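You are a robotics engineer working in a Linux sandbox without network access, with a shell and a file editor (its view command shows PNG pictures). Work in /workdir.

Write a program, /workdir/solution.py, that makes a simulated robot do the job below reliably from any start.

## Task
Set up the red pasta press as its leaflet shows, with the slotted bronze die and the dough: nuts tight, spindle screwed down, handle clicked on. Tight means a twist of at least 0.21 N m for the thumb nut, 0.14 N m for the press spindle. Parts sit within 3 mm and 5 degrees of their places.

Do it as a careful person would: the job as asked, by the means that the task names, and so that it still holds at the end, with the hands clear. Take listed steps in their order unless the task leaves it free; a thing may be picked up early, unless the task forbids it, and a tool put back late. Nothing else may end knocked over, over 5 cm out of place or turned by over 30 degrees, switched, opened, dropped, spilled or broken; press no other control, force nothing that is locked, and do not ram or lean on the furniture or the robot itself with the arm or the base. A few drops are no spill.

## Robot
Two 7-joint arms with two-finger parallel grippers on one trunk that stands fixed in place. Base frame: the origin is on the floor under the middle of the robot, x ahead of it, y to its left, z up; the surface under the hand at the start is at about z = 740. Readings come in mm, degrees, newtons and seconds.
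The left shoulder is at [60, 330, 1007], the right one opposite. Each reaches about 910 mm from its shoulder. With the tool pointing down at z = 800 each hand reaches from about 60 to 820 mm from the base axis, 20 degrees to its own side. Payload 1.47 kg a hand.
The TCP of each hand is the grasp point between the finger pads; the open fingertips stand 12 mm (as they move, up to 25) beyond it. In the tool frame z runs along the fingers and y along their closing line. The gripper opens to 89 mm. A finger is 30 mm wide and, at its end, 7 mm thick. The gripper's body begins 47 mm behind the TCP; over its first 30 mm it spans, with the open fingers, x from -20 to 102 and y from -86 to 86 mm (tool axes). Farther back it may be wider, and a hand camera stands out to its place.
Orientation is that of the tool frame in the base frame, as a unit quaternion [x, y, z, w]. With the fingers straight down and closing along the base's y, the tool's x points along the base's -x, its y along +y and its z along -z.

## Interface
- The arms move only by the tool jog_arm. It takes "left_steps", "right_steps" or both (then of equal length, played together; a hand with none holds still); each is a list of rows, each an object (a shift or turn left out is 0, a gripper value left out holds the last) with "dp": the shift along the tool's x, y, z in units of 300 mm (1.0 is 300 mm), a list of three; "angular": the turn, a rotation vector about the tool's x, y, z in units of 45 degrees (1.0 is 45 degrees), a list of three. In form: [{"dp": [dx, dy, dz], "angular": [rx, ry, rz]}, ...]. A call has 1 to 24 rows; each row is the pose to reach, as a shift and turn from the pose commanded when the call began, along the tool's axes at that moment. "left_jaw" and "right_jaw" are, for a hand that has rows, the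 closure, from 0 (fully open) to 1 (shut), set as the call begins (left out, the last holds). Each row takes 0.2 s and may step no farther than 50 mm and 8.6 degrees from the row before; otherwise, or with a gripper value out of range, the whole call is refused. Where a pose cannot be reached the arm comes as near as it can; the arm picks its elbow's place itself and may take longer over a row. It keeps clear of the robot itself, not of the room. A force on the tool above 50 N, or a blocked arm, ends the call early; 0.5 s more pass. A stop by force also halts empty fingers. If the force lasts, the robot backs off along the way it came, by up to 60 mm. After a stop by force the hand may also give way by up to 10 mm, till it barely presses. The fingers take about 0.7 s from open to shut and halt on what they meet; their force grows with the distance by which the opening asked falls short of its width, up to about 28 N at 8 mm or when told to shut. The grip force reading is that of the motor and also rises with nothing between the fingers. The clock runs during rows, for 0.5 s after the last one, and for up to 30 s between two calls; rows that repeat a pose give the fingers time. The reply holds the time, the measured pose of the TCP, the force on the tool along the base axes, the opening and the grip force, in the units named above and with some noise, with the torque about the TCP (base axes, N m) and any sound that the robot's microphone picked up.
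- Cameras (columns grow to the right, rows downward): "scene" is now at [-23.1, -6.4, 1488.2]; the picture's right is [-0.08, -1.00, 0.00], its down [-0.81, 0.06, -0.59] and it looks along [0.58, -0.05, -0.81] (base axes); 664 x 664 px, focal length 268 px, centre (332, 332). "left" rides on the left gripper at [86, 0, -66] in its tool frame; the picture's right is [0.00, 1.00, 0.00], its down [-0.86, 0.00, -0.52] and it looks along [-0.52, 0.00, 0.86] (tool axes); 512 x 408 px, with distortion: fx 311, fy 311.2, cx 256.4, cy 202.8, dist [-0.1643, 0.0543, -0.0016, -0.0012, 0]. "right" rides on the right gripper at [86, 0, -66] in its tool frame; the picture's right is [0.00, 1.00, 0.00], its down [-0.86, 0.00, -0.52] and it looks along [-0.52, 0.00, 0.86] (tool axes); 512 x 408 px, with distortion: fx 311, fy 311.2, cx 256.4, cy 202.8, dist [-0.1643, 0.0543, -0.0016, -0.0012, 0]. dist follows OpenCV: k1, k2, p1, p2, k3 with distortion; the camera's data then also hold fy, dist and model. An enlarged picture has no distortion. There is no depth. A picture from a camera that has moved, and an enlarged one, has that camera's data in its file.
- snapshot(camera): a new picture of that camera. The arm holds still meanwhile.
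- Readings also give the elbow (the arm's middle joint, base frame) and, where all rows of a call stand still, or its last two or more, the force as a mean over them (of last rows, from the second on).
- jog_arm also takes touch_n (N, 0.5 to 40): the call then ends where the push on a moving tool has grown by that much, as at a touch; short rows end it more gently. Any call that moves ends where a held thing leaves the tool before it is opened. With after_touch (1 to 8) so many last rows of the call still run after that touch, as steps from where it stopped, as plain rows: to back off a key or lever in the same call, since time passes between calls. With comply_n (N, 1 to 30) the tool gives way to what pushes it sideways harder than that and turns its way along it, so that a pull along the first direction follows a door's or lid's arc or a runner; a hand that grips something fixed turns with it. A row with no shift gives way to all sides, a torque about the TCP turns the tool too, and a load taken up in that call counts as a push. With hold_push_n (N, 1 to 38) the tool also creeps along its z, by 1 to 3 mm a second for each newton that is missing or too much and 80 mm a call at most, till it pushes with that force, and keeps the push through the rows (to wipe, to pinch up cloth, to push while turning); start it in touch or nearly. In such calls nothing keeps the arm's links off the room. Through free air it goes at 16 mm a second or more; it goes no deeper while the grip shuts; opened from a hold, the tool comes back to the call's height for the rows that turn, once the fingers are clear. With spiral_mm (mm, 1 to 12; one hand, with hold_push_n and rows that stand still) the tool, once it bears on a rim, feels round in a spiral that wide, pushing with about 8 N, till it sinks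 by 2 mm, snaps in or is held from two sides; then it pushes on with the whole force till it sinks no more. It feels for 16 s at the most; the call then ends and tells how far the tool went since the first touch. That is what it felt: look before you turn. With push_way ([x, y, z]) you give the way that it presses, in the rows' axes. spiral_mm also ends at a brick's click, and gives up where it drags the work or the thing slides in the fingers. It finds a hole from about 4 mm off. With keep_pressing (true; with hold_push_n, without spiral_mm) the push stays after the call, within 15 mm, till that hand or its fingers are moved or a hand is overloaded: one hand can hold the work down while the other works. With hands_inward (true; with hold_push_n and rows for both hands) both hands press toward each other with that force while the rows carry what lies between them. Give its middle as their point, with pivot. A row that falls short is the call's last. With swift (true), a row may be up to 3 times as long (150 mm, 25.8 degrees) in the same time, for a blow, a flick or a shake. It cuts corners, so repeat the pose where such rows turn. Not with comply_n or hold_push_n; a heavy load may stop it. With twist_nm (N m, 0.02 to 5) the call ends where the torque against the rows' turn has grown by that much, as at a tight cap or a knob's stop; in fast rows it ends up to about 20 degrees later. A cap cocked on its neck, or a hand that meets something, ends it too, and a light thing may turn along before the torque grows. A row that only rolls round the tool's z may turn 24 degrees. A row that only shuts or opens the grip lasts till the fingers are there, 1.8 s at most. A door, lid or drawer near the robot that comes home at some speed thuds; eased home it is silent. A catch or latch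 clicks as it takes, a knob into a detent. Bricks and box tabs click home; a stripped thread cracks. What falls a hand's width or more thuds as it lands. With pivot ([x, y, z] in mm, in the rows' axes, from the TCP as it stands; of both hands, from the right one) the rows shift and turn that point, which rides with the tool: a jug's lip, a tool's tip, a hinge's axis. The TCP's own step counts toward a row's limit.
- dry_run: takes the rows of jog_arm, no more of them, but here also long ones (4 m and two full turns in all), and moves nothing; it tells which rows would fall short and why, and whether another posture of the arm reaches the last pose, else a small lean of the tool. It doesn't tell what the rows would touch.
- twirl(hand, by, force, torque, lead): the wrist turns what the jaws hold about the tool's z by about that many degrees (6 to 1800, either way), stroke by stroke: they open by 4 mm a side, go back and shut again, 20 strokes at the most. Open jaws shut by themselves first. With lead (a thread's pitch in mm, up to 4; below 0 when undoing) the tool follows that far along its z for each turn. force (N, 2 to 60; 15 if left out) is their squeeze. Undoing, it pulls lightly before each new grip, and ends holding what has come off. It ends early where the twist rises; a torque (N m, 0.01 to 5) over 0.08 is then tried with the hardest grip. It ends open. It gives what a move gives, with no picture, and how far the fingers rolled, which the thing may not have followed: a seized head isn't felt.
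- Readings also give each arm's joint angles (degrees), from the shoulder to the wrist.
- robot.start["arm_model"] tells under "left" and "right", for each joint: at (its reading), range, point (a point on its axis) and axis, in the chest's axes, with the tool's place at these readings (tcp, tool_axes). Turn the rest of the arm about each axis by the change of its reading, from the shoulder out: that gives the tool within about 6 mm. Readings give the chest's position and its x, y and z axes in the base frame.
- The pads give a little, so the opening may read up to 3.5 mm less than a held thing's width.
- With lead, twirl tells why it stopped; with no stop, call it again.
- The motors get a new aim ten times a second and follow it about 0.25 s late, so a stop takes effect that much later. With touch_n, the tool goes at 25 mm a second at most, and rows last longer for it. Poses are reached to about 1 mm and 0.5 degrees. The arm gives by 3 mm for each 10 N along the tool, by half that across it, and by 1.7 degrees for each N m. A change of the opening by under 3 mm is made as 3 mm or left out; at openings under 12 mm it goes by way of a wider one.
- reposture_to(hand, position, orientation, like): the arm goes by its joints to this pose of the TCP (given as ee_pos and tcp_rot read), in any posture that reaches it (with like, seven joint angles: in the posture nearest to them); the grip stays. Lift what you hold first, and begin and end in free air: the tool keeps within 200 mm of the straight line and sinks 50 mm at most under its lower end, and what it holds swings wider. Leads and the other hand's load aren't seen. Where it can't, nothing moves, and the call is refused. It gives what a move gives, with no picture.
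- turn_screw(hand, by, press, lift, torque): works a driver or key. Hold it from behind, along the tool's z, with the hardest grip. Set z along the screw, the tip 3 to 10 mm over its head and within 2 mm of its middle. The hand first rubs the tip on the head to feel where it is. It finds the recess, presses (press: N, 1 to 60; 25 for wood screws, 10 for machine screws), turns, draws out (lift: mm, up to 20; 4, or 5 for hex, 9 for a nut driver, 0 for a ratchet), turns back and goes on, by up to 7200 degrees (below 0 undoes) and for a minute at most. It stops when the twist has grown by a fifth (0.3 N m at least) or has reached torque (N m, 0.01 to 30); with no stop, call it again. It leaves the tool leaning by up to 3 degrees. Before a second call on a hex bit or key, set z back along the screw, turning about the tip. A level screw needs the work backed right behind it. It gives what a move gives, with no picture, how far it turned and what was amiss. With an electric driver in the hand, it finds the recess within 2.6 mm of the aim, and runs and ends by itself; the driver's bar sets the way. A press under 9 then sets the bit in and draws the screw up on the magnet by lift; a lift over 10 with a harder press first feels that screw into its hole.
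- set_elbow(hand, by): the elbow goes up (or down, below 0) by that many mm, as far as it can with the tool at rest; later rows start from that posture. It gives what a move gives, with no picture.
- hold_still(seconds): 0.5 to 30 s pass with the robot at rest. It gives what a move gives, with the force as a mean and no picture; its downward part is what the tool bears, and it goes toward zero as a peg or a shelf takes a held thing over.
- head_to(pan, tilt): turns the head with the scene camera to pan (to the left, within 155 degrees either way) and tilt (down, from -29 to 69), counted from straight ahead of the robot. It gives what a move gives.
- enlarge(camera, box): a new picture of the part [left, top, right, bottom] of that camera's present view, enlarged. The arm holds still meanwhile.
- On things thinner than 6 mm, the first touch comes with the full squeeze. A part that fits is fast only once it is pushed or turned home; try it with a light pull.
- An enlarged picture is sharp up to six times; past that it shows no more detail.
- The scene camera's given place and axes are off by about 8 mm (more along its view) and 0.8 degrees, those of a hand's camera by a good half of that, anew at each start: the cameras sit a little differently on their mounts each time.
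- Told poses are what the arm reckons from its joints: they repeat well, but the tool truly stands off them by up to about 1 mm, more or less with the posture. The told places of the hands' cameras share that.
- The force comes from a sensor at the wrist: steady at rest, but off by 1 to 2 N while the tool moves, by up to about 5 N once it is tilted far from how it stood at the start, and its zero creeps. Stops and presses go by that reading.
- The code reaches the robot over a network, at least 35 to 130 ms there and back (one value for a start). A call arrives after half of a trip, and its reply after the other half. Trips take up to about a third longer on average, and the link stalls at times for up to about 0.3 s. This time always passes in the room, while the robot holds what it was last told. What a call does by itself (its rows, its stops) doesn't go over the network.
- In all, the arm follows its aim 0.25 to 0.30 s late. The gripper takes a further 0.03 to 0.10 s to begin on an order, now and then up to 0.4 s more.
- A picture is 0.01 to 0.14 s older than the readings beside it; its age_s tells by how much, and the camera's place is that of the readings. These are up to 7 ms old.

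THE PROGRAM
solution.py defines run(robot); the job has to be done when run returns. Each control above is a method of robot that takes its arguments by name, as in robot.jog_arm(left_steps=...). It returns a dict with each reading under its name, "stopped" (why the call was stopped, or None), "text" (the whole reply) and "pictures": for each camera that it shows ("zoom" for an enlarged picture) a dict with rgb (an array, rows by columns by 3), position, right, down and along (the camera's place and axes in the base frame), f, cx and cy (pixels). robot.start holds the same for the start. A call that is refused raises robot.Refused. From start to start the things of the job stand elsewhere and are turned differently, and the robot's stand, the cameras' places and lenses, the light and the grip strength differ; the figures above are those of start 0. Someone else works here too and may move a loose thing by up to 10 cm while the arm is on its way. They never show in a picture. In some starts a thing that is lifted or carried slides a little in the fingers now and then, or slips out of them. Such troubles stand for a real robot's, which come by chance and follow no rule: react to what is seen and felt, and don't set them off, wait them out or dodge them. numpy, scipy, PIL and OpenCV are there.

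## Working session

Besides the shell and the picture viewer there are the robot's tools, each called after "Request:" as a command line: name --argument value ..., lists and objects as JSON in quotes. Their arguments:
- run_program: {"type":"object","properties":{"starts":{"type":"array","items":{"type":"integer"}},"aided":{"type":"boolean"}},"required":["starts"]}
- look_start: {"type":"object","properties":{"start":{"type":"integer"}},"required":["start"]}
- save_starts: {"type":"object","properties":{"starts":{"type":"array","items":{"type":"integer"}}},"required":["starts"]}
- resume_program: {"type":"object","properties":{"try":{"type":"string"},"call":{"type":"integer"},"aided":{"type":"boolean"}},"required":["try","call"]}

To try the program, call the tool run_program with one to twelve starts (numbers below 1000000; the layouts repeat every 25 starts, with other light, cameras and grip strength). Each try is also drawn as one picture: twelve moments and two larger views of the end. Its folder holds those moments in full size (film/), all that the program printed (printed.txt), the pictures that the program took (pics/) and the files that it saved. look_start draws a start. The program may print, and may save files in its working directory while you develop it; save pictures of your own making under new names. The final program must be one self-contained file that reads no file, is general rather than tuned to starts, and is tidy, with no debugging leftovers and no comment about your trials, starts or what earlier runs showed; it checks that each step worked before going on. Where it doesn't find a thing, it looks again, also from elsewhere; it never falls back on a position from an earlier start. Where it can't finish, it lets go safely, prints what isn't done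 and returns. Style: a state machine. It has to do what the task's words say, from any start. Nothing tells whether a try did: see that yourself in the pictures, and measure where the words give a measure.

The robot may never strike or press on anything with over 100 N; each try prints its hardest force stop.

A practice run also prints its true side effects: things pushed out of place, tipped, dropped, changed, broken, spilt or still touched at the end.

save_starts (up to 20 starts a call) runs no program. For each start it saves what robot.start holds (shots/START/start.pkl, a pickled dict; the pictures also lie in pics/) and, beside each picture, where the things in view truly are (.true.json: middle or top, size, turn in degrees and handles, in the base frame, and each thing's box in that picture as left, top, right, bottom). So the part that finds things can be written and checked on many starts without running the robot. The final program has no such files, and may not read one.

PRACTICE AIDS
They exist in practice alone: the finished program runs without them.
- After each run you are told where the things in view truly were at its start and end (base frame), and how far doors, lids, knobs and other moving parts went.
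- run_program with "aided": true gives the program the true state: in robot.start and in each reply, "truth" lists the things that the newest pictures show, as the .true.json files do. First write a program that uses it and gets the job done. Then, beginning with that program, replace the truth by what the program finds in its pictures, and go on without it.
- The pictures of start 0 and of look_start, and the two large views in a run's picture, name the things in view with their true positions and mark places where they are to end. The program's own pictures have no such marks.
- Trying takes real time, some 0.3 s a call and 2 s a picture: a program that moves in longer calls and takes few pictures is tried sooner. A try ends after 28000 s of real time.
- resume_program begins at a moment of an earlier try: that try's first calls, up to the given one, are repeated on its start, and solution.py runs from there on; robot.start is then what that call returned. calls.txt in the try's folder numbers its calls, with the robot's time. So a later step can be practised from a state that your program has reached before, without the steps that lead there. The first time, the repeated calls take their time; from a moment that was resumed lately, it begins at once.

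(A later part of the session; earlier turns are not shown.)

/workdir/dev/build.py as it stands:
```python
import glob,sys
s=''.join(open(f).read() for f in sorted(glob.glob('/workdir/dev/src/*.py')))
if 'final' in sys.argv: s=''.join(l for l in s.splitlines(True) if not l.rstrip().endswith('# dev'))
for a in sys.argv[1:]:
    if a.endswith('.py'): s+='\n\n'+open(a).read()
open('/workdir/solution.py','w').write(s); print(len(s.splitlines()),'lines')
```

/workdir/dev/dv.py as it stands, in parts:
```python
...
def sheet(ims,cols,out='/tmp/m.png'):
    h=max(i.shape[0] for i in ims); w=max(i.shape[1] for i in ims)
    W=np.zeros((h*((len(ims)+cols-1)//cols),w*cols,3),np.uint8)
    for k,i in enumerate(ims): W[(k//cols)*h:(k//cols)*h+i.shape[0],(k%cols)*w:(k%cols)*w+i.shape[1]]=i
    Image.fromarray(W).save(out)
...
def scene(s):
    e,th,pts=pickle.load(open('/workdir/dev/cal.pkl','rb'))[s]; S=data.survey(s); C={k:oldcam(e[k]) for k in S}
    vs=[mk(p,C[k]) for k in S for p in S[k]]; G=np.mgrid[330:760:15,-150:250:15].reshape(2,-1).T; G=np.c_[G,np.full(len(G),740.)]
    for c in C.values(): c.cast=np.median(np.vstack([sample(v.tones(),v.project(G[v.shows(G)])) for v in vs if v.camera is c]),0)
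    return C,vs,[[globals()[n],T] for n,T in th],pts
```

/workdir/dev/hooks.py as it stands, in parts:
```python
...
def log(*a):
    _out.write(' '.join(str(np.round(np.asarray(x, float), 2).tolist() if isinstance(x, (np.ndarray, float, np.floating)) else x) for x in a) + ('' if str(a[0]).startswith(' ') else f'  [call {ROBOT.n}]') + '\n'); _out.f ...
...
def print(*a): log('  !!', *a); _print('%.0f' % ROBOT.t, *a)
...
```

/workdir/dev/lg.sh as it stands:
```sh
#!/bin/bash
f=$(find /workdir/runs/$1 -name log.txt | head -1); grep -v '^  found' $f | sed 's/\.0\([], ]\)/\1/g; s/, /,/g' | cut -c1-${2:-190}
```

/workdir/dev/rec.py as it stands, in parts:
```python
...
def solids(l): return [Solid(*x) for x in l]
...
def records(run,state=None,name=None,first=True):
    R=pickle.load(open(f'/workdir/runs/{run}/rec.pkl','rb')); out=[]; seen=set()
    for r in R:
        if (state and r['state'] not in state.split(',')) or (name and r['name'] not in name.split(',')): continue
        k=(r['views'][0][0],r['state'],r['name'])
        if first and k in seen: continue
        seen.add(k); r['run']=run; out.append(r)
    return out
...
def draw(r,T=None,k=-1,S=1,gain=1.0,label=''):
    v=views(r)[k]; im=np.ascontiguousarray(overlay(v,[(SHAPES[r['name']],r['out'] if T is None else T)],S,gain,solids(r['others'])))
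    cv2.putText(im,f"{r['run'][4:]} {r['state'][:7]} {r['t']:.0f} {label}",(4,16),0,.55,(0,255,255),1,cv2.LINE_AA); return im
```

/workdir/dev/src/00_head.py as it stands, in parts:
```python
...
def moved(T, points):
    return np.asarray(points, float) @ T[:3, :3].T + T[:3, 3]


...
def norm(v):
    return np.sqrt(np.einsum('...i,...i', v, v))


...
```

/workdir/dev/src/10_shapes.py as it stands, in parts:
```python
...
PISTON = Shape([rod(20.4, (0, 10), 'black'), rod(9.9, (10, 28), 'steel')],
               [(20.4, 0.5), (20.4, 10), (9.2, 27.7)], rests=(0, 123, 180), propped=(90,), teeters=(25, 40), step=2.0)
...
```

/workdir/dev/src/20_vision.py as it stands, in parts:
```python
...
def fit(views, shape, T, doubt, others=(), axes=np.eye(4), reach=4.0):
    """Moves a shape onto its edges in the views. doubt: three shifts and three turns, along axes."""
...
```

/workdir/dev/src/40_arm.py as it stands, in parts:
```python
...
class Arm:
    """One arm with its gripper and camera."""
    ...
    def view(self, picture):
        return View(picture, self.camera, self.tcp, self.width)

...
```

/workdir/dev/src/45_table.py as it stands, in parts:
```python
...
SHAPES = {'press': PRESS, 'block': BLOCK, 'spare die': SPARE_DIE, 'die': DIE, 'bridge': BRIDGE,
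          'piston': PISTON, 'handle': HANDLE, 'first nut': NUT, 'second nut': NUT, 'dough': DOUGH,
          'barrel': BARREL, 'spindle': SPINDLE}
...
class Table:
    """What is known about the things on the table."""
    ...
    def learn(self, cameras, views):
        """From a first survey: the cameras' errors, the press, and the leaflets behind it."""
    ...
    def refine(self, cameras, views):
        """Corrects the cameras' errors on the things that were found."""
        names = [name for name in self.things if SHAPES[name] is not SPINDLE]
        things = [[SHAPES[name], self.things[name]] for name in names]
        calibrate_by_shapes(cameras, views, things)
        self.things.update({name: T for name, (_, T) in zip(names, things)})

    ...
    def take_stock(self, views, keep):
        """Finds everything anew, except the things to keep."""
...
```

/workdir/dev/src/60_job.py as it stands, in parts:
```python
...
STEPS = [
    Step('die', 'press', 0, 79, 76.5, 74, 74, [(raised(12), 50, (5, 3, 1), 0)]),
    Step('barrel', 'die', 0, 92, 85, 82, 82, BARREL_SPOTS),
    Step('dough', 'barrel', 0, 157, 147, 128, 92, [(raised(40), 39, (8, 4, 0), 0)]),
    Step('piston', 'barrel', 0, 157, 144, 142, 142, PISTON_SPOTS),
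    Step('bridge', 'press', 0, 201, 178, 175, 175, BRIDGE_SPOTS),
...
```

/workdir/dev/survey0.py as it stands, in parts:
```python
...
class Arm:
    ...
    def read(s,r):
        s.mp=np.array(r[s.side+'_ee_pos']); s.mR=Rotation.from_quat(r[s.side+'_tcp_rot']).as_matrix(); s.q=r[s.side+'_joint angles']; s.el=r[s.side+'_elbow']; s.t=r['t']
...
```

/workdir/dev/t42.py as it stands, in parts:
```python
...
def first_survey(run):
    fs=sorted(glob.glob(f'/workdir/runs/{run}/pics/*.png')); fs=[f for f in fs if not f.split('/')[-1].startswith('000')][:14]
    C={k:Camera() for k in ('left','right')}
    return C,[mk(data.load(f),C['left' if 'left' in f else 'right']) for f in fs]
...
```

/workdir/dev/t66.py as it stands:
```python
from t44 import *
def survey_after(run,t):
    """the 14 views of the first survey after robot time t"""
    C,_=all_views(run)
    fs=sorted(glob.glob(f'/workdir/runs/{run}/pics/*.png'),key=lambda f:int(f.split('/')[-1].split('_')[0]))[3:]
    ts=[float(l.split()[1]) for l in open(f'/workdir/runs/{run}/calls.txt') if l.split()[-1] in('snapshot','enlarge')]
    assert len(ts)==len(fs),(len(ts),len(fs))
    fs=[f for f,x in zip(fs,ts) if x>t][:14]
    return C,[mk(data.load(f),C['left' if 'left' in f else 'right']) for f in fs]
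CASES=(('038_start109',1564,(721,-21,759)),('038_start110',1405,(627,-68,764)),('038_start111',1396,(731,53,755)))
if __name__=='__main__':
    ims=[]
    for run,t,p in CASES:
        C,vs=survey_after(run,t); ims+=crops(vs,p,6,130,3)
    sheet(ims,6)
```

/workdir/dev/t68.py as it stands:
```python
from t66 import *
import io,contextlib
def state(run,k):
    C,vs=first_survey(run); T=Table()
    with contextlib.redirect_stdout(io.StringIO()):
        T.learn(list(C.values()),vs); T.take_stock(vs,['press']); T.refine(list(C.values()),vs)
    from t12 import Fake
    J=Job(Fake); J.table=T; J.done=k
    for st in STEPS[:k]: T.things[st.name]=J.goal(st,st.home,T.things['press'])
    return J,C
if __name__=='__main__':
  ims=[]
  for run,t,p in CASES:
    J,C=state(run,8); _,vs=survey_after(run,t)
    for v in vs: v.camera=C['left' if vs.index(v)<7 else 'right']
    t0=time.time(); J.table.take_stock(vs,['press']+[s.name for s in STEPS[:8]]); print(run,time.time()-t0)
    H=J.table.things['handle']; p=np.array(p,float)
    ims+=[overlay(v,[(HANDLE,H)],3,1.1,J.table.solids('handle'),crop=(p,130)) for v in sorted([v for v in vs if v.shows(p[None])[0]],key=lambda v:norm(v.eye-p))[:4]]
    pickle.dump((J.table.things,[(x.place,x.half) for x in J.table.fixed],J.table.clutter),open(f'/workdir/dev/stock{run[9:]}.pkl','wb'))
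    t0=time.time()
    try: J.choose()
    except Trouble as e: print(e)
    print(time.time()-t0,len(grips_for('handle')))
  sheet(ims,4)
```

```bash
cd /workdir/runs; ls 041_start154; for d in 039_start125 039_start111 040_start130 041_start134 041_start136 041_start154 041_start135 040_start133; do echo "== $d"; ../dev/lg.sh $d | awk '/cameras/{print $4,$5} / (seat|check) (die|barrel|piston) /{n=$3; on=1} /choose|recover/{on=0} on&&/^   (seat|check|touch|in hand)/{print "   ",n,$0} /plan die.*seat/{print}' | cut -c1-130; done
```

```text
calls.txt
film
film.png
log.txt
pics
printed.txt
rec.pkl
solution.py
== 039_start125
[639.83,40.75,740] 90.02
   plan die left seat cost 0 0.01 1.7 w 50 66 66 [590,172,770,0,-0,160] [640,41,844,0,0,120]
    die    in hand 0.31 0.31 [-0.46,-0.21,-0] [0.06,-0.07,0] w 48.3 [-0.2,0.1,-2.1]
    die    seat (0,0) [0.24,1.28]
    die    touch 0.4 [0.6,0,0.3]
    die    check 0.32 [1.03,1.09,0] -0.0
    barrel    in hand 0.24 0.24 [0.15,-0,-0] [-0.04,0.83,0] w 48.8 [0.2,0.1,-2.6]
    barrel    seat (0,0) [-0.05,-0.11]
    barrel    touch 0.5 [-0.2,0.1,0.7]
    barrel    check 0.26 [0.57,-0.4,0] 0.0
    piston    in hand 0.26 0.26 [-1.56,-0.92,0] [0.05,0.05,-0] w 19.6 [-0.3,0.9,-1]
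    piston    seat (0,0) [-0.16,-0.06]
    piston    touch 10.61 [-0.3,0.1,1.3]
    piston    check 0.27 [0.43,-0.66,0] -0.0
== 039_start111
[640.24,40.32,740] 89.98
   plan die left seat cost 0 0 1.7 w 50 66 66 [620,223,770,0,-0,171] [640,40,844,0,0,120]
    die    in hand 0.3 0.3 [0.16,0.2,-0] [0.02,-0.01,0] w 49.3 [-0.2,0.1,-2.8]
    die    seat (0,0) [-0.39,-0.15]
    die    touch 0.2 [0.5,-0.1,1]
    die    check 0.33 [-0,0.39,0] -0.0
    barrel    in hand 0.23 0.23 [-0.12,-0.41,0] [-0.12,0.1,0] w 48.3 [0,-0.2,-3.1]
    barrel    seat (0,0) [-0.6,-0.48]
    barrel    touch 0.31 [0.5,0.2,1.3]
    barrel    check 0.28 [-0.37,0.21,0] -0.0
    piston    in hand 0.26 0.26 [-0.58,-0.8,-0] [0,0.79,0] w 19.5 [-0.5,-0.2,-0.9]
    piston    seat (0,0) [1.75,-1.1]
    piston    touch 0.21 [0,0.4,0.2]
    piston    check 0.28 [1.22,-1.12,0] -0.0
== 040_start130
[639.46,-59.88,740] 90.02
   plan die left seat cost 0 0 1.67 w 50 66 66 [386,-38,770,-0,0,131] [639,-60,844,0,0,120]
    die    in hand 0.28 0.28 [-0.32,0.77,-0] [0.04,-0.23,-0] w 48.6 [0,0.1,-2.2]
    die    seat (0,0) [-0.09,1.02]
    die    touch 0.41 [0,0.2,0.3]
    die    check 0.33 [0.47,0.64,0] -0.0
    barrel    in hand 0.25 0.25 [0.27,-0.57,-0] [0.01,0.58,-0] w 48.3 [-0.2,0,-2.8]
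    barrel    seat (0,0) [-0.22,0.18]
    barrel    touch 0.3 [0.1,0.5,0.7]
    barrel    check 0.27 [0.27,0.1,0] -0.0
    piston    in hand 0.27 0.27 [-0.19,-0.49,-0] [0.04,0.78,-0] w 19.8 [0,-0.1,-0.5]
    piston    seat (0,0) [0.03,-0.83]
    piston    touch 9.61 [-0.3,-0.2,0.1]
    piston    check 0.26 [0.43,-0.63,0] 0.0
== 041_start134
[639.88,41.14,740] 90.22
   plan die left seat cost 0 0.22 1.7 w 50 66 66 [689,153,770,0,-0,220] [640,41,844,0,0,120]
    die    in hand 0.32 0.32 [0.46,0.84,0] [0.01,0.43,0] w 48.3 [-0.1,0.2,-2.4]
    die    seat (0,0) [-0.14,-0.23]
    die    touch 3.1 [0.1,-0.1,-0.1]
    die    check 0.33 [0.14,-0.42,0] -0.0
    barrel    in hand 0.21 0.21 [-0.56,0.29,-0] [0.1,1.44,-0] w 48.1 [0.1,0.2,-3.2]
    barrel    seat (0,0) [0.17,-1.69]
    barrel    touch 0.31 [0.3,0,1.1]
    barrel    check 0.22 [0.97,-1.21,0] -0.0
    piston    in hand 0.25 0.25 [0.35,-1.06,-0] [-0.02,0.4,0] w 19.5 [0,-0.1,-0.7]
    piston    seat (0,0) [-0.27,1.27]
    piston    touch 0.3 [0,0.1,0.1]
    piston    check 0.31 [-0.76,1.01,0] -0.0
== 041_start136
[639.99,40.14,740] 90.01
   plan die left seat cost 0 0 1.7 w 50 66 66 [619,223,770,0,-0,170] [640,40,844,0,0,120]
    die    in hand 0.31 0.31 [-0.43,-0.07,-0] [0.01,-0.16,0] w 49.1 [-0.6,-0.1,-2.8]
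    die    seat (0,0) [-0.35,0.29]
    die    touch 3.4 [0.7,-0.2,0.9]
    die    in hand 0.25 0.25 [1.6,0.08,0] [-0.05,0.6,0] w 48.7 [-0.5,-0.6,-2.6]
    die    seat (1.2,0) [-0.34,0.23]
    die    touch 3.5 [1,-1.6,-0.5]
    die    in hand 0.08 0.3 [-0.45,-0.02,1.72] [0.31,15.12,-0.05] w 48.7 [-0.1,-0.2,-2.6]
   plan die right seat cost 0 0.01 1.68 w 50 66 66 [354,150,770,0,0,241] [640,40,844,-0,0,240]
    die    in hand 0.31 0.31 [-0.43,0.35,-0] [0.11,-0.21,0] w 49.1 [0.3,-0.4,-2.5]
    die    seat (0,0) [-0.53,-0.52]
    die    touch 0.3 [0,0.3,1.3]
    die    check 0.34 [0.11,-0.24,0] -0.0
    barrel    in hand 0.24 0.24 [-0.04,-0.02,-0] [-0.56,0.65,0.01] w 48.3 [0.2,-0.4,-2.5]
    barrel    seat (0,0) [-0.19,-0.11]
    barrel    touch 0.1 [-0.2,-0.2,0.8]
    barrel    check 0.26 [0.26,0.26,0] -0.0
    piston    in hand 0.23 0.23 [0.27,-0.48,-0] [-0.07,0.35,0] w 19.5 [-0.7,-1,-0.3]
    piston    seat (0,0) [0.2,0.1]
    piston    touch 0.69 [-0.3,1,-0.1]
    piston    check 0.27 [-0.01,-0.73,0] -0.0
== 041_start154
[689.34,-9.72,740] 90.08
   plan die right seat cost 0 0.01 2.46 w 50 66 66 [436,56,770,-0,0,230] [689,-10,844,-0,0,240]
   plan die right seat cost 0 0.02 2.46 w 50 66 66 [494,106,770,0,0,221] [689,-10,844,-0,0,240]
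    die    in hand 0.3 0.3 [0.12,0.36,-0] [-0.1,0.24,0] w 48.8 [0.3,0,-2.5]
    die    seat (0,0) [0.21,-0.94]
    die    touch 0.2 [0.1,0.2,0.7]
    die    check 0.3 [-0.19,-1.09,0] -0.0
    barrel    in hand 0.13 0.23 [-0.9,-0.34,5.24] [-0.09,-0.51,-0.01] w 48.1 [-0.4,0.1,-2.5]
    barrel    in hand 0.21 0.21 [-0.34,0.21,-0] [-0.12,0.1,-0.02] w 48.1 [-0.2,-0.2,-3.1]
    barrel    seat (0,0) [0.29,0.22]
    barrel    touch 0.24 [0.1,0.2,1.6]
    barrel    check 0.3 [0.29,-0.18,0] 0.0
    piston    in hand 0.25 0.25 [0.7,-0.75,0] [-0,-0.2,-0] w 19.6 [-0.5,-0.1,-0.5]
    piston    seat (0,0) [0.1,-0.17]
    piston    touch 3.42 [0.6,-0.5,0.1]
    piston    check 0.31 [-0.16,0.01,0] -0.0
== 041_start135
[639.68,40.07,740] 90.2
   plan die left seat cost 0 0.01 1.7 w 50 66 66 [571,182,770,0,-0,160] [640,40,844,0,0,120]
    die    in hand 0.27 0.27 [-0.01,0.25,0] [0.02,0.06,-0] w 48.5 [0,0,-2.7]
    die    seat (0,0) [-0.14,0.8]
    die    touch 0.1 [0.3,0.1,0.5]
    die    check 0.34 [0.3,0.4,0] 0.0
    barrel    in hand 0.25 0.25 [-0.19,-0.52,0] [-0.06,0.08,0] w 48.8 [0,0,-2.8]
    barrel    seat (0,0) [0.14,0.19]
    barrel    touch 0.21 [0.2,0.2,0.8]
    barrel    check 0.27 [0.35,-0.24,-0] 0.01
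    piston    in hand 0.25 0.25 [-0.47,-0.01,0] [0.03,-0.31,0] w 19.6 [0,0.1,-0.8]
    piston    seat (0,0) [-0.02,0.31]
    piston    touch 0.2 [0,0,0.1]
    piston    check 0.29 [-1.26,-0.09,0] -0.0
== 040_start133
[639.98,40.29,740] 90.02
   plan die left seat cost 0 0.01 1.7 w 50 66 66 [572,221,770,0,-0,171] [640,40,844,0,0,120]
    die    in hand 0.3 0.3 [0.25,-0.41,-0] [-0.03,-0.24,-0] w 48.8 [-0.3,-0.1,-2.9]
    die    seat (0,0) [-0.27,0.35]
    die    touch 0.2 [0.4,0,1]
    die    check 0.31 [-0.86,0.56,0] -0.0
    barrel    in hand 0.27 0.27 [0.11,0.36,0] [-0.4,0.24,-0] w 48.8 [-0.3,0,-3.6]
    barrel    seat (0,0) [0.17,-0.24]
    barrel    touch 0.51 [0,-0.1,1.4]
    barrel    check 0.28 [0.29,-0.19,0] -0.0
    piston    in hand 0.2 0.2 [2.08,-0.14,0] [-0.1,0.04,0] w 19.6 [-0.6,-0.1,-0.9]
    piston    seat (0,0) [0.24,-0.22]
    piston    touch 6.78 [0.2,0.1,-2]
    piston    check 0.33 [-1.32,0.45,0] -0.0
```

```bash
cd /workdir/dev; python3 - <<'E'
import glob,json
f=sorted(glob.glob('/workdir/shots/*/pics/*scene.true.json')+glob.glob('/workdir/shots/*/*scene.true.json'))[0]; print(f); print(open(f).read()[:900])
E
cat > exp_truth.py <<'E'
STEPS[4:] = []
_look = Arm.look
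def look(self):
    r = self.robot.snapshot(camera=self.side)
    if TRACE: log('   truth', *[f"{t['name'].split()[-1]} {t.get('middle')}" for t in (r.get('truth') or []) if any(k in t['name'] for k in ('bronze', 'barrel', 'piston', 'pasta dough')) and t.get('middle', (0, 0, 0))[2] > 810])
    return self.view(r['pictures'][self.side])
Arm.look = look
TRACE = True
E
python3 build.py hooks.py exp_truth.py
```

```text
/workdir/shots/0/pics/000_scene.true.json
{"time_s": 0.0, "things": [{"name": "slotted bronze die", "centre": [590.0, 172.0, 749.0], "size": [50.0, 50.0, 18.0], "yaw": 7.0, "tilt": 0, "foot_top_z": [740.0, 758.0], "box": [264, 309, 279, 323]}, {"name": "press barrel", "centre": [673.0, 192.0, 777.0], "size": [58.0, 58.0, 75.0], "yaw": -169.0, "tilt": 0, "foot_top_z": [740.0, 815.0], "box": [256, 281, 275, 306]}, {"name": "pasta dough", "centre": [717.0, 64.0, 765.0], "size": [39.0, 39.0, 50.0], "yaw": -72.0, "tilt": 0, "foot_top_z": [740.0, 790.0], "box": [294, 277, 306, 293]}, {"name": "press piston", "centre": [477.0, 146.0, 754.0], "size": [41.0, 41.0, 28.0], "yaw": 152.0, "tilt": 0, "foot_top_z": [740.0, 768.0], "box": [271, 336, 284, 348]}, {"name": "press bridge", "centre": [377.0, -6.0, 747.0], "size": [140.0, 28.0, 14.0], "yaw": 24.0, "tilt": 0, "foot_top_z": [740.0, 754.0], "box": [311, 345, 340, 385]}, {"name": "thumb 
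1979 lines
```

```bash
cd /workdir/dev; sed -i "s/t.get('middle')/t.get('centre'), t.get('tilt')/; s/t.get('middle', (0, 0, 0))/t.get('centre', (0, 0, 0))/" exp_truth.py; python3 build.py hooks.py exp_truth.py
```

```text
1979 lines
```

Request:
run_program --starts '[125,130,134,136]' --aided true

```text
start 125: the program ran to its end; ended at 261 s after 132 calls; force stops 0; side effects: none; picture: runs/042_start125/film.png
truly, at the start (base frame, mm): slotted bronze die middle [590.0, 172.0, 749.0], turned 7.0 degrees; press barrel middle [673.0, 192.0, 777.0], turned -169.0 degrees; pasta dough middle [717.0, 64.0, 765.0], turned -72.0 degrees; press piston middle [477.0, 146.0, 754.0], turned 152.0 degrees; press bridge middle [377.0, -6.0, 747.0], turned 24.0 degrees; thumb nut middle [566.0, -137.0, 773.0], turned 100.0 degrees; thumb nut middle [577.0, -196.0, 773.0], turned 100.0 degrees; press spindle middle [476.0, -170.0, 752.0], turned -179.0 degrees; press handle middle [709.0, -141.0, 781.0], turned -80.0 degrees; four-hole die middle [495.0, 230.0, 749.0], turned -90.0 degrees
truly, at the end (base frame, mm): press barrel middle [641.0, 40.0, 859.0], turned 150.0 degrees; press piston middle [642.0, 40.0, 896.0], turned 141.0 degrees; press bridge middle [377.0, -6.0, 747.0], turned 24.0 degrees; thumb nut middle [566.0, -137.0, 773.0], turned 100.0 degrees; thumb nut middle [577.0, -196.0, 773.0], turned 100.0 degrees; press spindle middle [476.0, -170.0, 752.0], turned -179.0 degrees; press handle middle [709.0, -141.0, 781.0], turned -80.0 degrees; smoked duck chunk middle [536.0, 376.0, 762.0], turned -103.0 degrees; small enamel pan middle [610.0, 550.0, 762.0], turned -90.0 degrees; smoked duck chunk middle [499.0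, 324.0, 762.0], turned 87.0 degrees
261 The press is set up.

start 130: the program ran to its end; ended at 898 s after 379 calls; force stops 0; side effects: none; picture: runs/042_start130/film.png
truly, at the start (base frame, mm): slotted bronze die middle [387.0, -38.0, 749.0], turned -27.0 degrees; press barrel middle [709.0, 76.0, 777.0], turned -27.0 degrees; pasta dough middle [573.0, 97.0, 765.0], turned 24.0 degrees; press piston middle [493.0, -299.0, 754.0], turned -5.0 degrees; press bridge middle [512.0, -63.0, 747.0], turned -66.0 degrees; thumb nut middle [581.0, -214.0, 773.0], turned 78.0 degrees; thumb nut middle [568.0, -272.0, 773.0], turned 78.0 degrees; press spindle middle [734.0, -15.0, 752.0], turned -14.0 degrees; press handle middle [712.0, -273.0, 781.0], turned -102.0 degrees; four-hole die middle [495.0, 130.0, 749.0], turned -90.0 degrees
truly, at the end (base frame, mm): press barrel middle [641.0, -59.0, 859.0], turned -17.0 degrees; pasta dough middle [639.0, -58.0, 857.0], turned 51.0 degrees; press piston middle [641.0, -59.0, 896.0], turned 24.0 degrees; press bridge middle [512.0, -63.0, 747.0], turned -66.0 degrees; thumb nut middle [581.0, -214.0, 773.0], turned 78.0 degrees; thumb nut middle [568.0, -272.0, 773.0], turned 78.0 degrees; press spindle middle [734.0, -15.0, 752.0], turned -14.0 degrees; press handle middle [712.0, -273.0, 781.0], turned -102.0 degrees; small enamel pan middle [610.0, 450.0, 762.0], turned -90.0 degrees
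142 barrel: it is not where it was
314 dough: it has slipped out of the fingers
455 dough: it does not seem to sit right
578 dough: it has slipped out of the fingers
898 The press is set up.

start 134: the program ran to its end; ended at 264 s after 135 calls; force stops 0; side effects: none; picture: runs/042_start134/film.png
truly, at the start (base frame, mm): slotted bronze die middle [690.0, 152.0, 749.0], turned 119.0 degrees; press barrel middle [523.0, 142.0, 777.0], turned -6.0 degrees; pasta dough middle [613.0, 168.0, 765.0], turned 26.0 degrees; press piston middle [365.0, -18.0, 754.0], turned 43.0 degrees; press bridge middle [435.0, 54.0, 747.0], turned -6.0 degrees; thumb nut middle [579.0, -85.0, 773.0], turned 91.0 degrees; thumb nut middle [579.0, -145.0, 773.0], turned 91.0 degrees; press spindle middle [550.0, -196.0, 752.0], turned -35.0 degrees; press handle middle [719.0, -114.0, 781.0], turned -89.0 degrees; four-hole die middle [495.0, 230.0, 749.0], turned -90.0 degrees; smoked duck chunk middle [499.0, 324.0, 762.0], turned 87.0 degrees; smoked duck chunk middle [573.0, 324.0, 762.0], turned 77.0 degrees; smoked duck chunk middle [536.0, 376.0, 762.0], turned -103.0 degrees
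truly, at the end (base frame, mm): press barrel middle [641.0, 39.0, 859.0], turned -5.0 degrees; press piston middle [641.0, 39.0, 896.0], turned 63.0 degrees; press bridge middle [435.0, 54.0, 747.0], turned -6.0 degrees; thumb nut middle [579.0, -85.0, 773.0], turned 91.0 degrees; thumb nut middle [579.0, -145.0, 773.0], turned 91.0 degrees; press spindle middle [550.0, -196.0, 752.0], turned -35.0 degrees; press handle middle [719.0, -114.0, 781.0], turned -89.0 degrees; smoked duck chunk middle [536.0, 376.0, 762.0], turned -103.0 degrees; small enamel pan middle [610.0, 550.0, 762.0], turned -90.0 degrees; smoked duck chunk middle [499.0, 324.0, 762.0], turned 87.0 degrees
264 The press is set up.

start 136: the program ran to its end; ended at 270 s after 141 calls; force stops 0; side effects: none; picture: runs/042_start136/film.png
truly, at the start (base frame, mm): slotted bronze die middle [619.0, 223.0, 749.0], turned -134.0 degrees; press barrel middle [558.0, 129.0, 777.0], turned 112.0 degrees; pasta dough middle [505.0, -177.0, 765.0], turned 13.0 degrees; press piston middle [378.0, -114.0, 754.0], turned 107.0 degrees; press bridge middle [483.0, 58.0, 747.0], turned 87.0 degrees; thumb nut middle [582.0, -91.0, 773.0], turned 94.0 degrees; thumb nut middle [586.0, -151.0, 773.0], turned 94.0 degrees; press spindle middle [386.0, 26.0, 752.0], turned 98.0 degrees; press handle middle [723.0, -111.0, 781.0], turned -86.0 degrees; four-hole die middle [495.0, 230.0, 749.0], turned -90.0 degrees; smoked duck chunk middle [499.0, 324.0, 762.0], turned 87.0 degrees; smoked duck chunk middle [573.0, 324.0, 762.0], turned 77.0 degrees; smoked duck chunk middle [536.0, 376.0, 762.0], turned -103.0 degrees
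truly, at the end (base frame, mm): press barrel middle [641.0, 40.0, 859.0], turned 131.0 degrees; press piston middle [642.0, 40.0, 896.0], turned 124.0 degrees; press bridge middle [483.0, 58.0, 747.0], turned 87.0 degrees; thumb nut middle [582.0, -91.0, 773.0], turned 94.0 degrees; thumb nut middle [586.0, -151.0, 773.0], turned 94.0 degrees; press spindle middle [386.0, 26.0, 752.0], turned 98.0 degrees; press handle middle [723.0, -111.0, 781.0], turned -86.0 degrees; smoked duck chunk middle [536.0, 376.0, 762.0], turned -103.0 degrees; small enamel pan middle [610.0, 550.0, 762.0], turned -90.0 degrees; smoked duck chunk middle [499.0, 324.0, 762.0], turned 87.0 degrees
270 The press is set up.
```

```bash
cd /workdir/runs; for d in 042_start125 042_start134 042_start136 042_start130; do echo "== $d"; ../dev/lg.sh $d 170 | grep -v '^   truth$' | awk '/cameras/{print $4,$5} / (seat|check) (die|barrel|piston|dough) /{n=$3; on=1} /choose|recover/{on=0} on&&/^   (seat|check|touch|in hand|truth|press)/{print "   ",n,$0} /plan.*seat/{print} /!!/{print}' ; done
```

```text
== 042_start125
[640.03,40.81,740] 89.99
   plan die left seat cost 0 0.01 1.7 w 50 66 66 [590,172,770,0,-0,160] [640,41,844,0,0,120]
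    die    truth die ([640,40,840],1)
    die    in hand 0.31 0.31 [-0.49,-0.49,-0] [0,0.11,-0] w 48.3 [0.2,0.1,-2]
    die    seat (0,0) [0.17,1.21]
    die    touch 0.6 [0.2,-0.5,0.4]
    die    truth die ([640,40,823],0)
    die    check 0.31 [0.36,1.02,0] -0.0
   plan barrel left seat cost 0 0.01 0.08 w 49 65 65 [672,192,799,0,-0,171] [640,42,881,0,0,130]
    barrel    truth die ([640,40,823],0) barrel ([640,40,881],0)
    barrel    in hand 0.23 0.23 [-0.37,0.26,-0] [-0.11,1.16,0] w 48.8 [0.3,0.2,-2.4]
    barrel    seat (0,0) [-0.18,-0.28]
    barrel    touch 0.21 [-0.3,0.4,1.3]
    barrel    truth die ([640,40,823],0) barrel ([641,40,859],0)
    barrel    check 0.25 [0.58,-0.43,0] -0.0
   plan dough left seat cost 0 4.37 0.01 w 39 55 55 [717,64,796,-0,-0,161] [641,41,924,0,0,150]
    dough    truth die ([640,40,823],0) barrel ([641,40,859],0) dough ([641,39,934],0)
    dough    seat (0,0) [0.18,0.02]
    dough    touch -0.4 [-0.3,-0.2,0]
    dough    truth die ([640,40,823],0) barrel ([641,40,859],0) dough ([640,38,857],0)
    dough    check 0.73 [0,0,0] 0.0
   plan piston left seat cost 0 0.01 0.01 w 20 36 36 [477,147,783,0,-0,161] [641,41,925,0,0,150]
    piston    truth die ([640,40,823],0) barrel ([641,40,859],0) dough ([640,38,857],0) piston ([641,40,923],1)
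    piston    in hand 0.27 0.27 [-0.42,-0.15,0] [-0.11,0.34,0] w 19.6 [-0.2,-0.2,0]
    piston    seat (0,0) [-0.04,-0.04]
    piston    touch 8.8 [-0.3,0.3,-0.8]
    piston    press 8.8 [-0.4,0.7,2.8]
    piston    press 5.9 [0.3,0.4,2.8]
    piston    press 3.5 [0.5,-0.2,2.2]
    piston    press 0.9 [0.5,0.2,2.3]
    piston    press 0 [0.3,0.6,3.4]
    piston    truth die ([640,40,823],0) barrel ([641,40,859],0) dough ([640,38,857],0) piston ([642,40,896],0)
    piston    check 0.28 [0.07,0.32,0] -0.0
  !! The press is set up.
== 042_start134
[639.86,41.12,740] 90.24
   plan die left seat cost 0 0.22 1.7 w 50 66 66 [689,153,770,-0,-0,230] [640,41,844,0,0,120]
    die    truth die ([640,40,840],1)
    die    in hand 0.31 0.31 [0.26,0.18,-0] [-0.04,0.39,0] w 48.7 [-0.1,0.2,-2.7]
    die    seat (0,0) [-0.52,-0.5]
    die    touch 0.6 [-0.1,-0.1,1]
    die    truth die ([640,40,823],0)
    die    check 0.33 [0.27,-0.38,0] -0.0
   plan barrel right seat cost 0 0.02 0.06 w 49 65 65 [523,142,799,0,0,231] [640,41,881,-0,0,230]
    barrel    truth die ([640,40,823],0) barrel ([639,41,882],0)
    barrel    in hand 0.22 0.22 [-0.55,0.25,-0] [0.11,1.21,-0] w 48.1 [0.2,0.1,-3.2]
    barrel    seat (0,0) [0.02,-1.68]
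    barrel    touch 0.41 [-0.1,0.2,0.6]
    barrel    truth die ([640,40,823],0) barrel ([640,40,859],0)
    barrel    check 0.23 [0.32,-1.22,0] -0.0
   plan dough left seat cost 0 0.01 0.04 w 39 55 55 [612,169,796,0,0,160] [640,40,924,0,0,150]
    dough    truth die ([640,40,823],0) barrel ([640,40,859],0) dough ([641,39,933],0)
    dough    seat (0,0) [-0.31,0.88]
    dough    touch -0.2 [0.1,0,0.1]
    dough    truth die ([640,40,823],0) barrel ([640,40,859],0) dough ([641,41,857],0)
    dough    check 0.82 [0,0,0] 0.0
   plan piston left seat cost 0 0 0.01 w 20 36 36 [364,-17,783,-0,0,131] [640,40,925,0,0,150]
    piston    truth die ([640,40,823],0) barrel ([640,40,859],0) dough ([641,41,857],0) piston ([642,39,922],0)
    piston    in hand 0.25 0.25 [0.42,-0.27,-0] [-0.06,0.32,-0] w 19.5 [-0.1,-0.1,-0.8]
    piston    seat (0,0) [0.13,0.71]
    piston    touch 0 [0.2,0.3,0.5]
    piston    truth die ([640,40,823],0) barrel ([641,39,859],0) dough ([641,41,857],0) piston ([641,39,896],0)
    piston    check 0.31 [-0.83,0.81,0] -0.0
  !! The press is set up.
== 042_start136
[640,40.11,740] 90.03
   plan die left seat cost 0 0 1.7 w 50 66 66 [619,223,770,0,-0,170] [640,40,844,0,0,120]
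    die    truth die ([640,40,840],0)
    die    in hand 0.3 0.3 [-0.76,-0.66,-0] [0.02,-0.14,-0] w 49.1 [-0.7,0.1,-2.5]
    die    seat (0,0) [-0.11,0.3]
    die    touch 0.3 [0.5,-0.7,0.5]
    die    truth die ([640,40,823],0)
    die    check 0.32 [0.38,0.34,0] -0.0
   plan barrel right seat cost 0 0.04 0.06 w 49 65 65 [558,129,799,0,-0,211] [640,40,881,-0,0,230]
    barrel    truth die ([640,40,823],0) barrel ([641,40,881],0)
    barrel    in hand 0.26 0.26 [-0.04,0.26,-0] [-0.22,0.85,0] w 48.3 [0.4,-0.3,-2.8]
    barrel    seat (0,0) [-0.38,-0.32]
    barrel    touch 0.11 [-0.1,0,0.5]
    barrel    truth die ([640,40,823],0) barrel ([640,40,859],0)
    barrel    check 0.27 [-0.24,-0.75,0] -0.0
   plan dough left seat cost 0 0 0.01 w 39 55 55 [506,-177,796,-0,0,131] [640,40,924,0,0,150]
    dough    truth die ([640,40,823],0) barrel ([640,40,859],0) dough ([641,40,933],0)
    dough    seat (0,0) [0,0.51]
    dough    touch 0.2 [0.1,0,-0.4]
    dough    truth die ([640,40,823],0) barrel ([640,40,859],0) dough ([642,40,857],0)
    dough    check 0.68 [0,0,0] 0.0
   plan piston left seat cost 0 0.02 0.01 w 20 36 36 [378,-114,783,0,0,131] [640,40,925,0,0,150]
    piston    truth die ([640,40,823],0) barrel ([640,40,859],0) dough ([642,40,857],0) piston ([642,39,917],0)
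    piston    in hand 0.14 0.25 [0.89,-0.22,5.03] [-0.07,1.02,0] w 19.5 [0.3,-0.4,-0.5]
    piston    truth die ([640,40,823],0) barrel ([640,40,859],0) dough ([642,40,857],0) piston ([641,38,922],1)
    piston    in hand 0.24 0.24 [-0.19,0.21,-0] [-0.04,-0.01,0] w 19.5 [-0.1,-0.2,-0.9]
    piston    seat (0,0) [-0.1,0.74]
    piston    touch 4.26 [-0.1,-0.1,-2.7]
    piston    press 2.46 [0,-0.2,-2.5]
    piston    press 0.86 [0.5,-0.8,-0.9]
    piston    press 0.86 [0,-0.5,2.9]
    piston    press 0.56 [-0.5,-0.2,4.2]
    piston    truth die ([640,40,823],0) barrel ([641,40,859],0) dough ([642,40,857],0) piston ([642,40,896],0)
    piston    check 0.29 [0.12,0.78,0] -0.0
  !! The press is set up.
== 042_start130
[639.4,-59.82,740] 89.97
   plan die left seat cost 0 0 1.67 w 50 66 66 [386,-38,770,-0,0,131] [639,-60,844,0,0,120]
    die    truth die ([640,-60,838],0)
    die    in hand 0.3 0.3 [-0.54,-0.33,-0] [0.07,-0.15,0] w 48.6 [-0.1,0.1,-2.6]
    die    seat (0,0) [0.1,0.99]
    die    touch 0.2 [0.1,0.3,1.1]
    die    truth die ([640,-60,823],0)
    die    check 0.33 [0.18,0.96,0] -0.0
   plan barrel left seat cost 0 0.01 0.81 w 49 65 65 [708,76,799,-0,-0,161] [640,-59,881,0,0,130]
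  !! barrel: it is not where it was
   plan barrel left seat cost 0 0.14 0.81 w 49 65 65 [702,144,799,0,-0,121] [640,-59,881,0,0,130]
    barrel    truth die ([640,-60,823],0) barrel ([641,-60,881],0)
    barrel    in hand 0.26 0.26 [0.24,0.42,-0] [-0.29,0.21,-0] w 47.9 [-0.1,0.2,-2.7]
    barrel    seat (0,0) [0.16,-0.21]
    barrel    touch 0.6 [0.4,-0.3,0.8]
    barrel    truth die ([640,-60,823],0) barrel ([640,-59,859],0)
    barrel    check 0.27 [-0.51,-0.01,0] 0.0
   plan dough right seat cost 0 0 0.02 w 39 55 55 [572,97,796,-0,0,220] [639,-59,924,-0,0,210]
    dough    truth die ([640,-60,823],0) barrel ([640,-59,859],0)
  !! dough: it has slipped out of the fingers
   plan dough right seat cost 0 0 0.02 w 39 55 55 [573,97,796,0,0,221] [639,-59,924,-0,0,210]
    dough    truth die ([640,-60,823],0) barrel ([640,-59,859],0)
    dough    seat (0,0) [0.44,-0.96]
    dough    touch -0.1 [0.2,0,0.1]
    dough    truth die ([640,-60,823],0) barrel ([640,-59,859],0)
    dough    check 0 [0,0,0] -0.0
  !! dough: it does not seem to sit right
   plan dough right seat cost 0.52 0 0.02 w 39 55 55 [572,96,796,0,0,220] [639,-59,924,-0,0,210]
    dough    truth die ([640,-60,823],0) barrel ([640,-59,859],0)
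  !! dough: it has slipped out of the fingers
   plan dough right seat cost 1.71 0.54 0.68 w 39 55 55 [367,11,800,-6,5,231] [640,-56,928,-8,3,250]
    dough    truth die ([640,-60,823],0) barrel ([640,-59,859],0) dough ([638,-58,934],0)
    dough    seat (0,0) [0.4,-0.97]
    dough    touch 0.2 [0.2,0,-0.3]
    dough    truth die ([640,-60,823],0) barrel ([640,-59,859],0) dough ([639,-58,857],0)
    dough    check 0.86 [0,0,0] -0.0
   plan piston right seat cost 0 0.01 0.02 w 20 36 36 [491,-300,783,-0,0,180] [639,-59,925,-0,0,210]
    piston    truth die ([640,-60,823],0) barrel ([640,-59,859],0) dough ([639,-58,857],0) piston ([640,-58,922],0)
    piston    in hand 0.28 0.28 [-0.03,-0.75,-0] [0.06,0.58,-0] w 19.8 [0.2,-0.2,-0.6]
    piston    seat (0,0) [0.17,-0.82]
    piston    touch 0.01 [0,0.3,0.4]
    piston    truth die ([640,-60,823],0) barrel ([641,-59,859],0) dough ([639,-58,857],0) piston ([641,-59,896],0)
    piston    check 0.28 [0.39,-0.81,0] 0.0
  !! The press is set up.
```

```bash
cd /workdir/dev; export OMP_NUM_THREADS=1; cat > t82.py <<'E'
from rec import *
import os
runs=sorted(d for d in os.listdir('/workdir/runs') if d[:3] in('039','040','041','042'))
for name,state in (('piston','fetch'),('piston','measure_grip'),('piston','check'),('barrel','fetch'),('barrel','measure_grip'),('barrel','seat'),('barrel','check'),('die','fetch'),('die','measure_grip'),('die','seat'),('die','check')):
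    out=[]
    for run in runs:
        for r in records(run,state,name)[:1]:
            tool=r['views'][0][3]; sh=SHAPES[name]; d=(moved(r['out'],sh.middle)-moved(r['T'],sh.middle))@tool[:3,:3]
            if norm(d)<3: out.append(d)
    print(name,state,len(out),np.mean(out,0).round(2),np.std(out,0).round(2))
ims=[]
for run in ('042_start134','042_start125','042_start130'):
    for st in ('fetch','measure_grip'):
        ims.append(draw(records(run,st,'piston')[0],gain=1.8))
sheet(ims,3)
E
python3 t82.py
```

```text
piston fetch 21 [-1.07 -0.33  0.  ] [0.31 0.43 0.04]
piston measure_grip 20 [ 0.01 -0.25  0.  ] [0.67 0.49 0.  ]
piston check 21 [-0.33  0.18  0.  ] [0.66 0.51 0.01]
barrel fetch 19 [-0.24 -0.29  0.  ] [0.47 0.7  0.03]
barrel measure_grip 22 [ 0.05  0.03 -0.  ] [0.35 0.41 0.  ]
barrel seat 22 [-0.11  0.14  0.01] [0.33 0.55 0.06]
barrel check 22 [0.18 0.16 0.  ] [0.46 0.56 0.02]
die fetch 22 [-0.49 -0.05  0.01] [0.57 0.45 0.04]
die measure_grip 22 [ 0.01 -0.05 -0.  ] [0.65 0.48 0.  ]
die seat 22 [-0.16  0.16  0.  ] [0.43 0.41 0.01]
die check 22 [-0.24 -0.11  0.  ] [0.42 0.58 0.01]
```

View /tmp/m.png

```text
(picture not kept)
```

```bash
cd /workdir/dev; export OMP_NUM_THREADS=1; cat > t83.py <<'E'
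from t68 import *
import rec
from collections import defaultdict
out=defaultdict(list)
for run in sys.argv[1:]:
    C,vs=first_survey(run); T=Table()
    with contextlib.redirect_stdout(io.StringIO()):
        T.learn(list(C.values()),vs); T.take_stock(vs,['press']); T.refine(list(C.values()),vs)
    line=[]
    for name in ('piston','die','barrel'):
        X=T.things[name]; o=T.solids(name); Y=X
        for _ in range(3): Y=fit(vs,SHAPES[name],Y,(3,3,3,0,0,0),o,reach=2.0)
        line.append(f'{name} dz {Y[2,3]-X[2,3]:.2f}')
    X=T.things['piston']; o=T.solids('piston')
    for rim in ((20.4,0.5),(20.4,10),(9.2,27.7)):
        class One(Shape):
            def lines(self,T,eye): return moved(T,self.points),self.tangents@T[:3,:3].T
        sh=One(PISTON.solids,[rim],step=1.0); Y=X
        for _ in range(3): Y=fit(vs,sh,Y,(0,0,3,0,0,0),o,reach=2.0)
        line.append(f'{rim} {Y[2,3]-X[2,3]:.2f}')
    print(run,'  '.join(line),flush=True)
E
(python3 t83.py 041_start134 041_start135 041_start136 040_start126 > /tmp/a.txt 2>&1 &); timeout 500 python3 t83.py 041_start137 040_start128 040_start130 040_start133; sleep 20; cat /tmp/a.txt
```

```text
041_start137 piston dz 1.59  die dz 0.06  barrel dz -1.53  (20.4, 0.5) 2.61  (20.4, 10) 0.17  (9.2, 27.7) 1.17
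040_start128 piston dz 0.89  die dz -0.51  barrel dz -0.99  (20.4, 0.5) 1.62  (20.4, 10) 0.06  (9.2, 27.7) -3.26
040_start130 piston dz 1.12  die dz 0.14  barrel dz -1.37  (20.4, 0.5) 1.64  (20.4, 10) 0.05  (9.2, 27.7) -1.79
040_start133 piston dz 0.40  die dz -0.81  barrel dz -1.73  (20.4, 0.5) 1.38  (20.4, 10) -0.14  (9.2, 27.7) -1.02
041_start134 piston dz 1.84  die dz -0.02  barrel dz 0.57  (20.4, 0.5) 2.18  (20.4, 10) 0.14  (9.2, 27.7) -0.40
041_start135 piston dz 0.09  die dz -1.64  barrel dz -2.59  (20.4, 0.5) 1.34  (20.4, 10) -0.94  (9.2, 27.7) -3.39
041_start136 piston dz 1.21  die dz 0.43  barrel dz 0.01  (20.4, 0.5) 1.44  (20.4, 10) 0.37  (9.2, 27.7) -1.51
```

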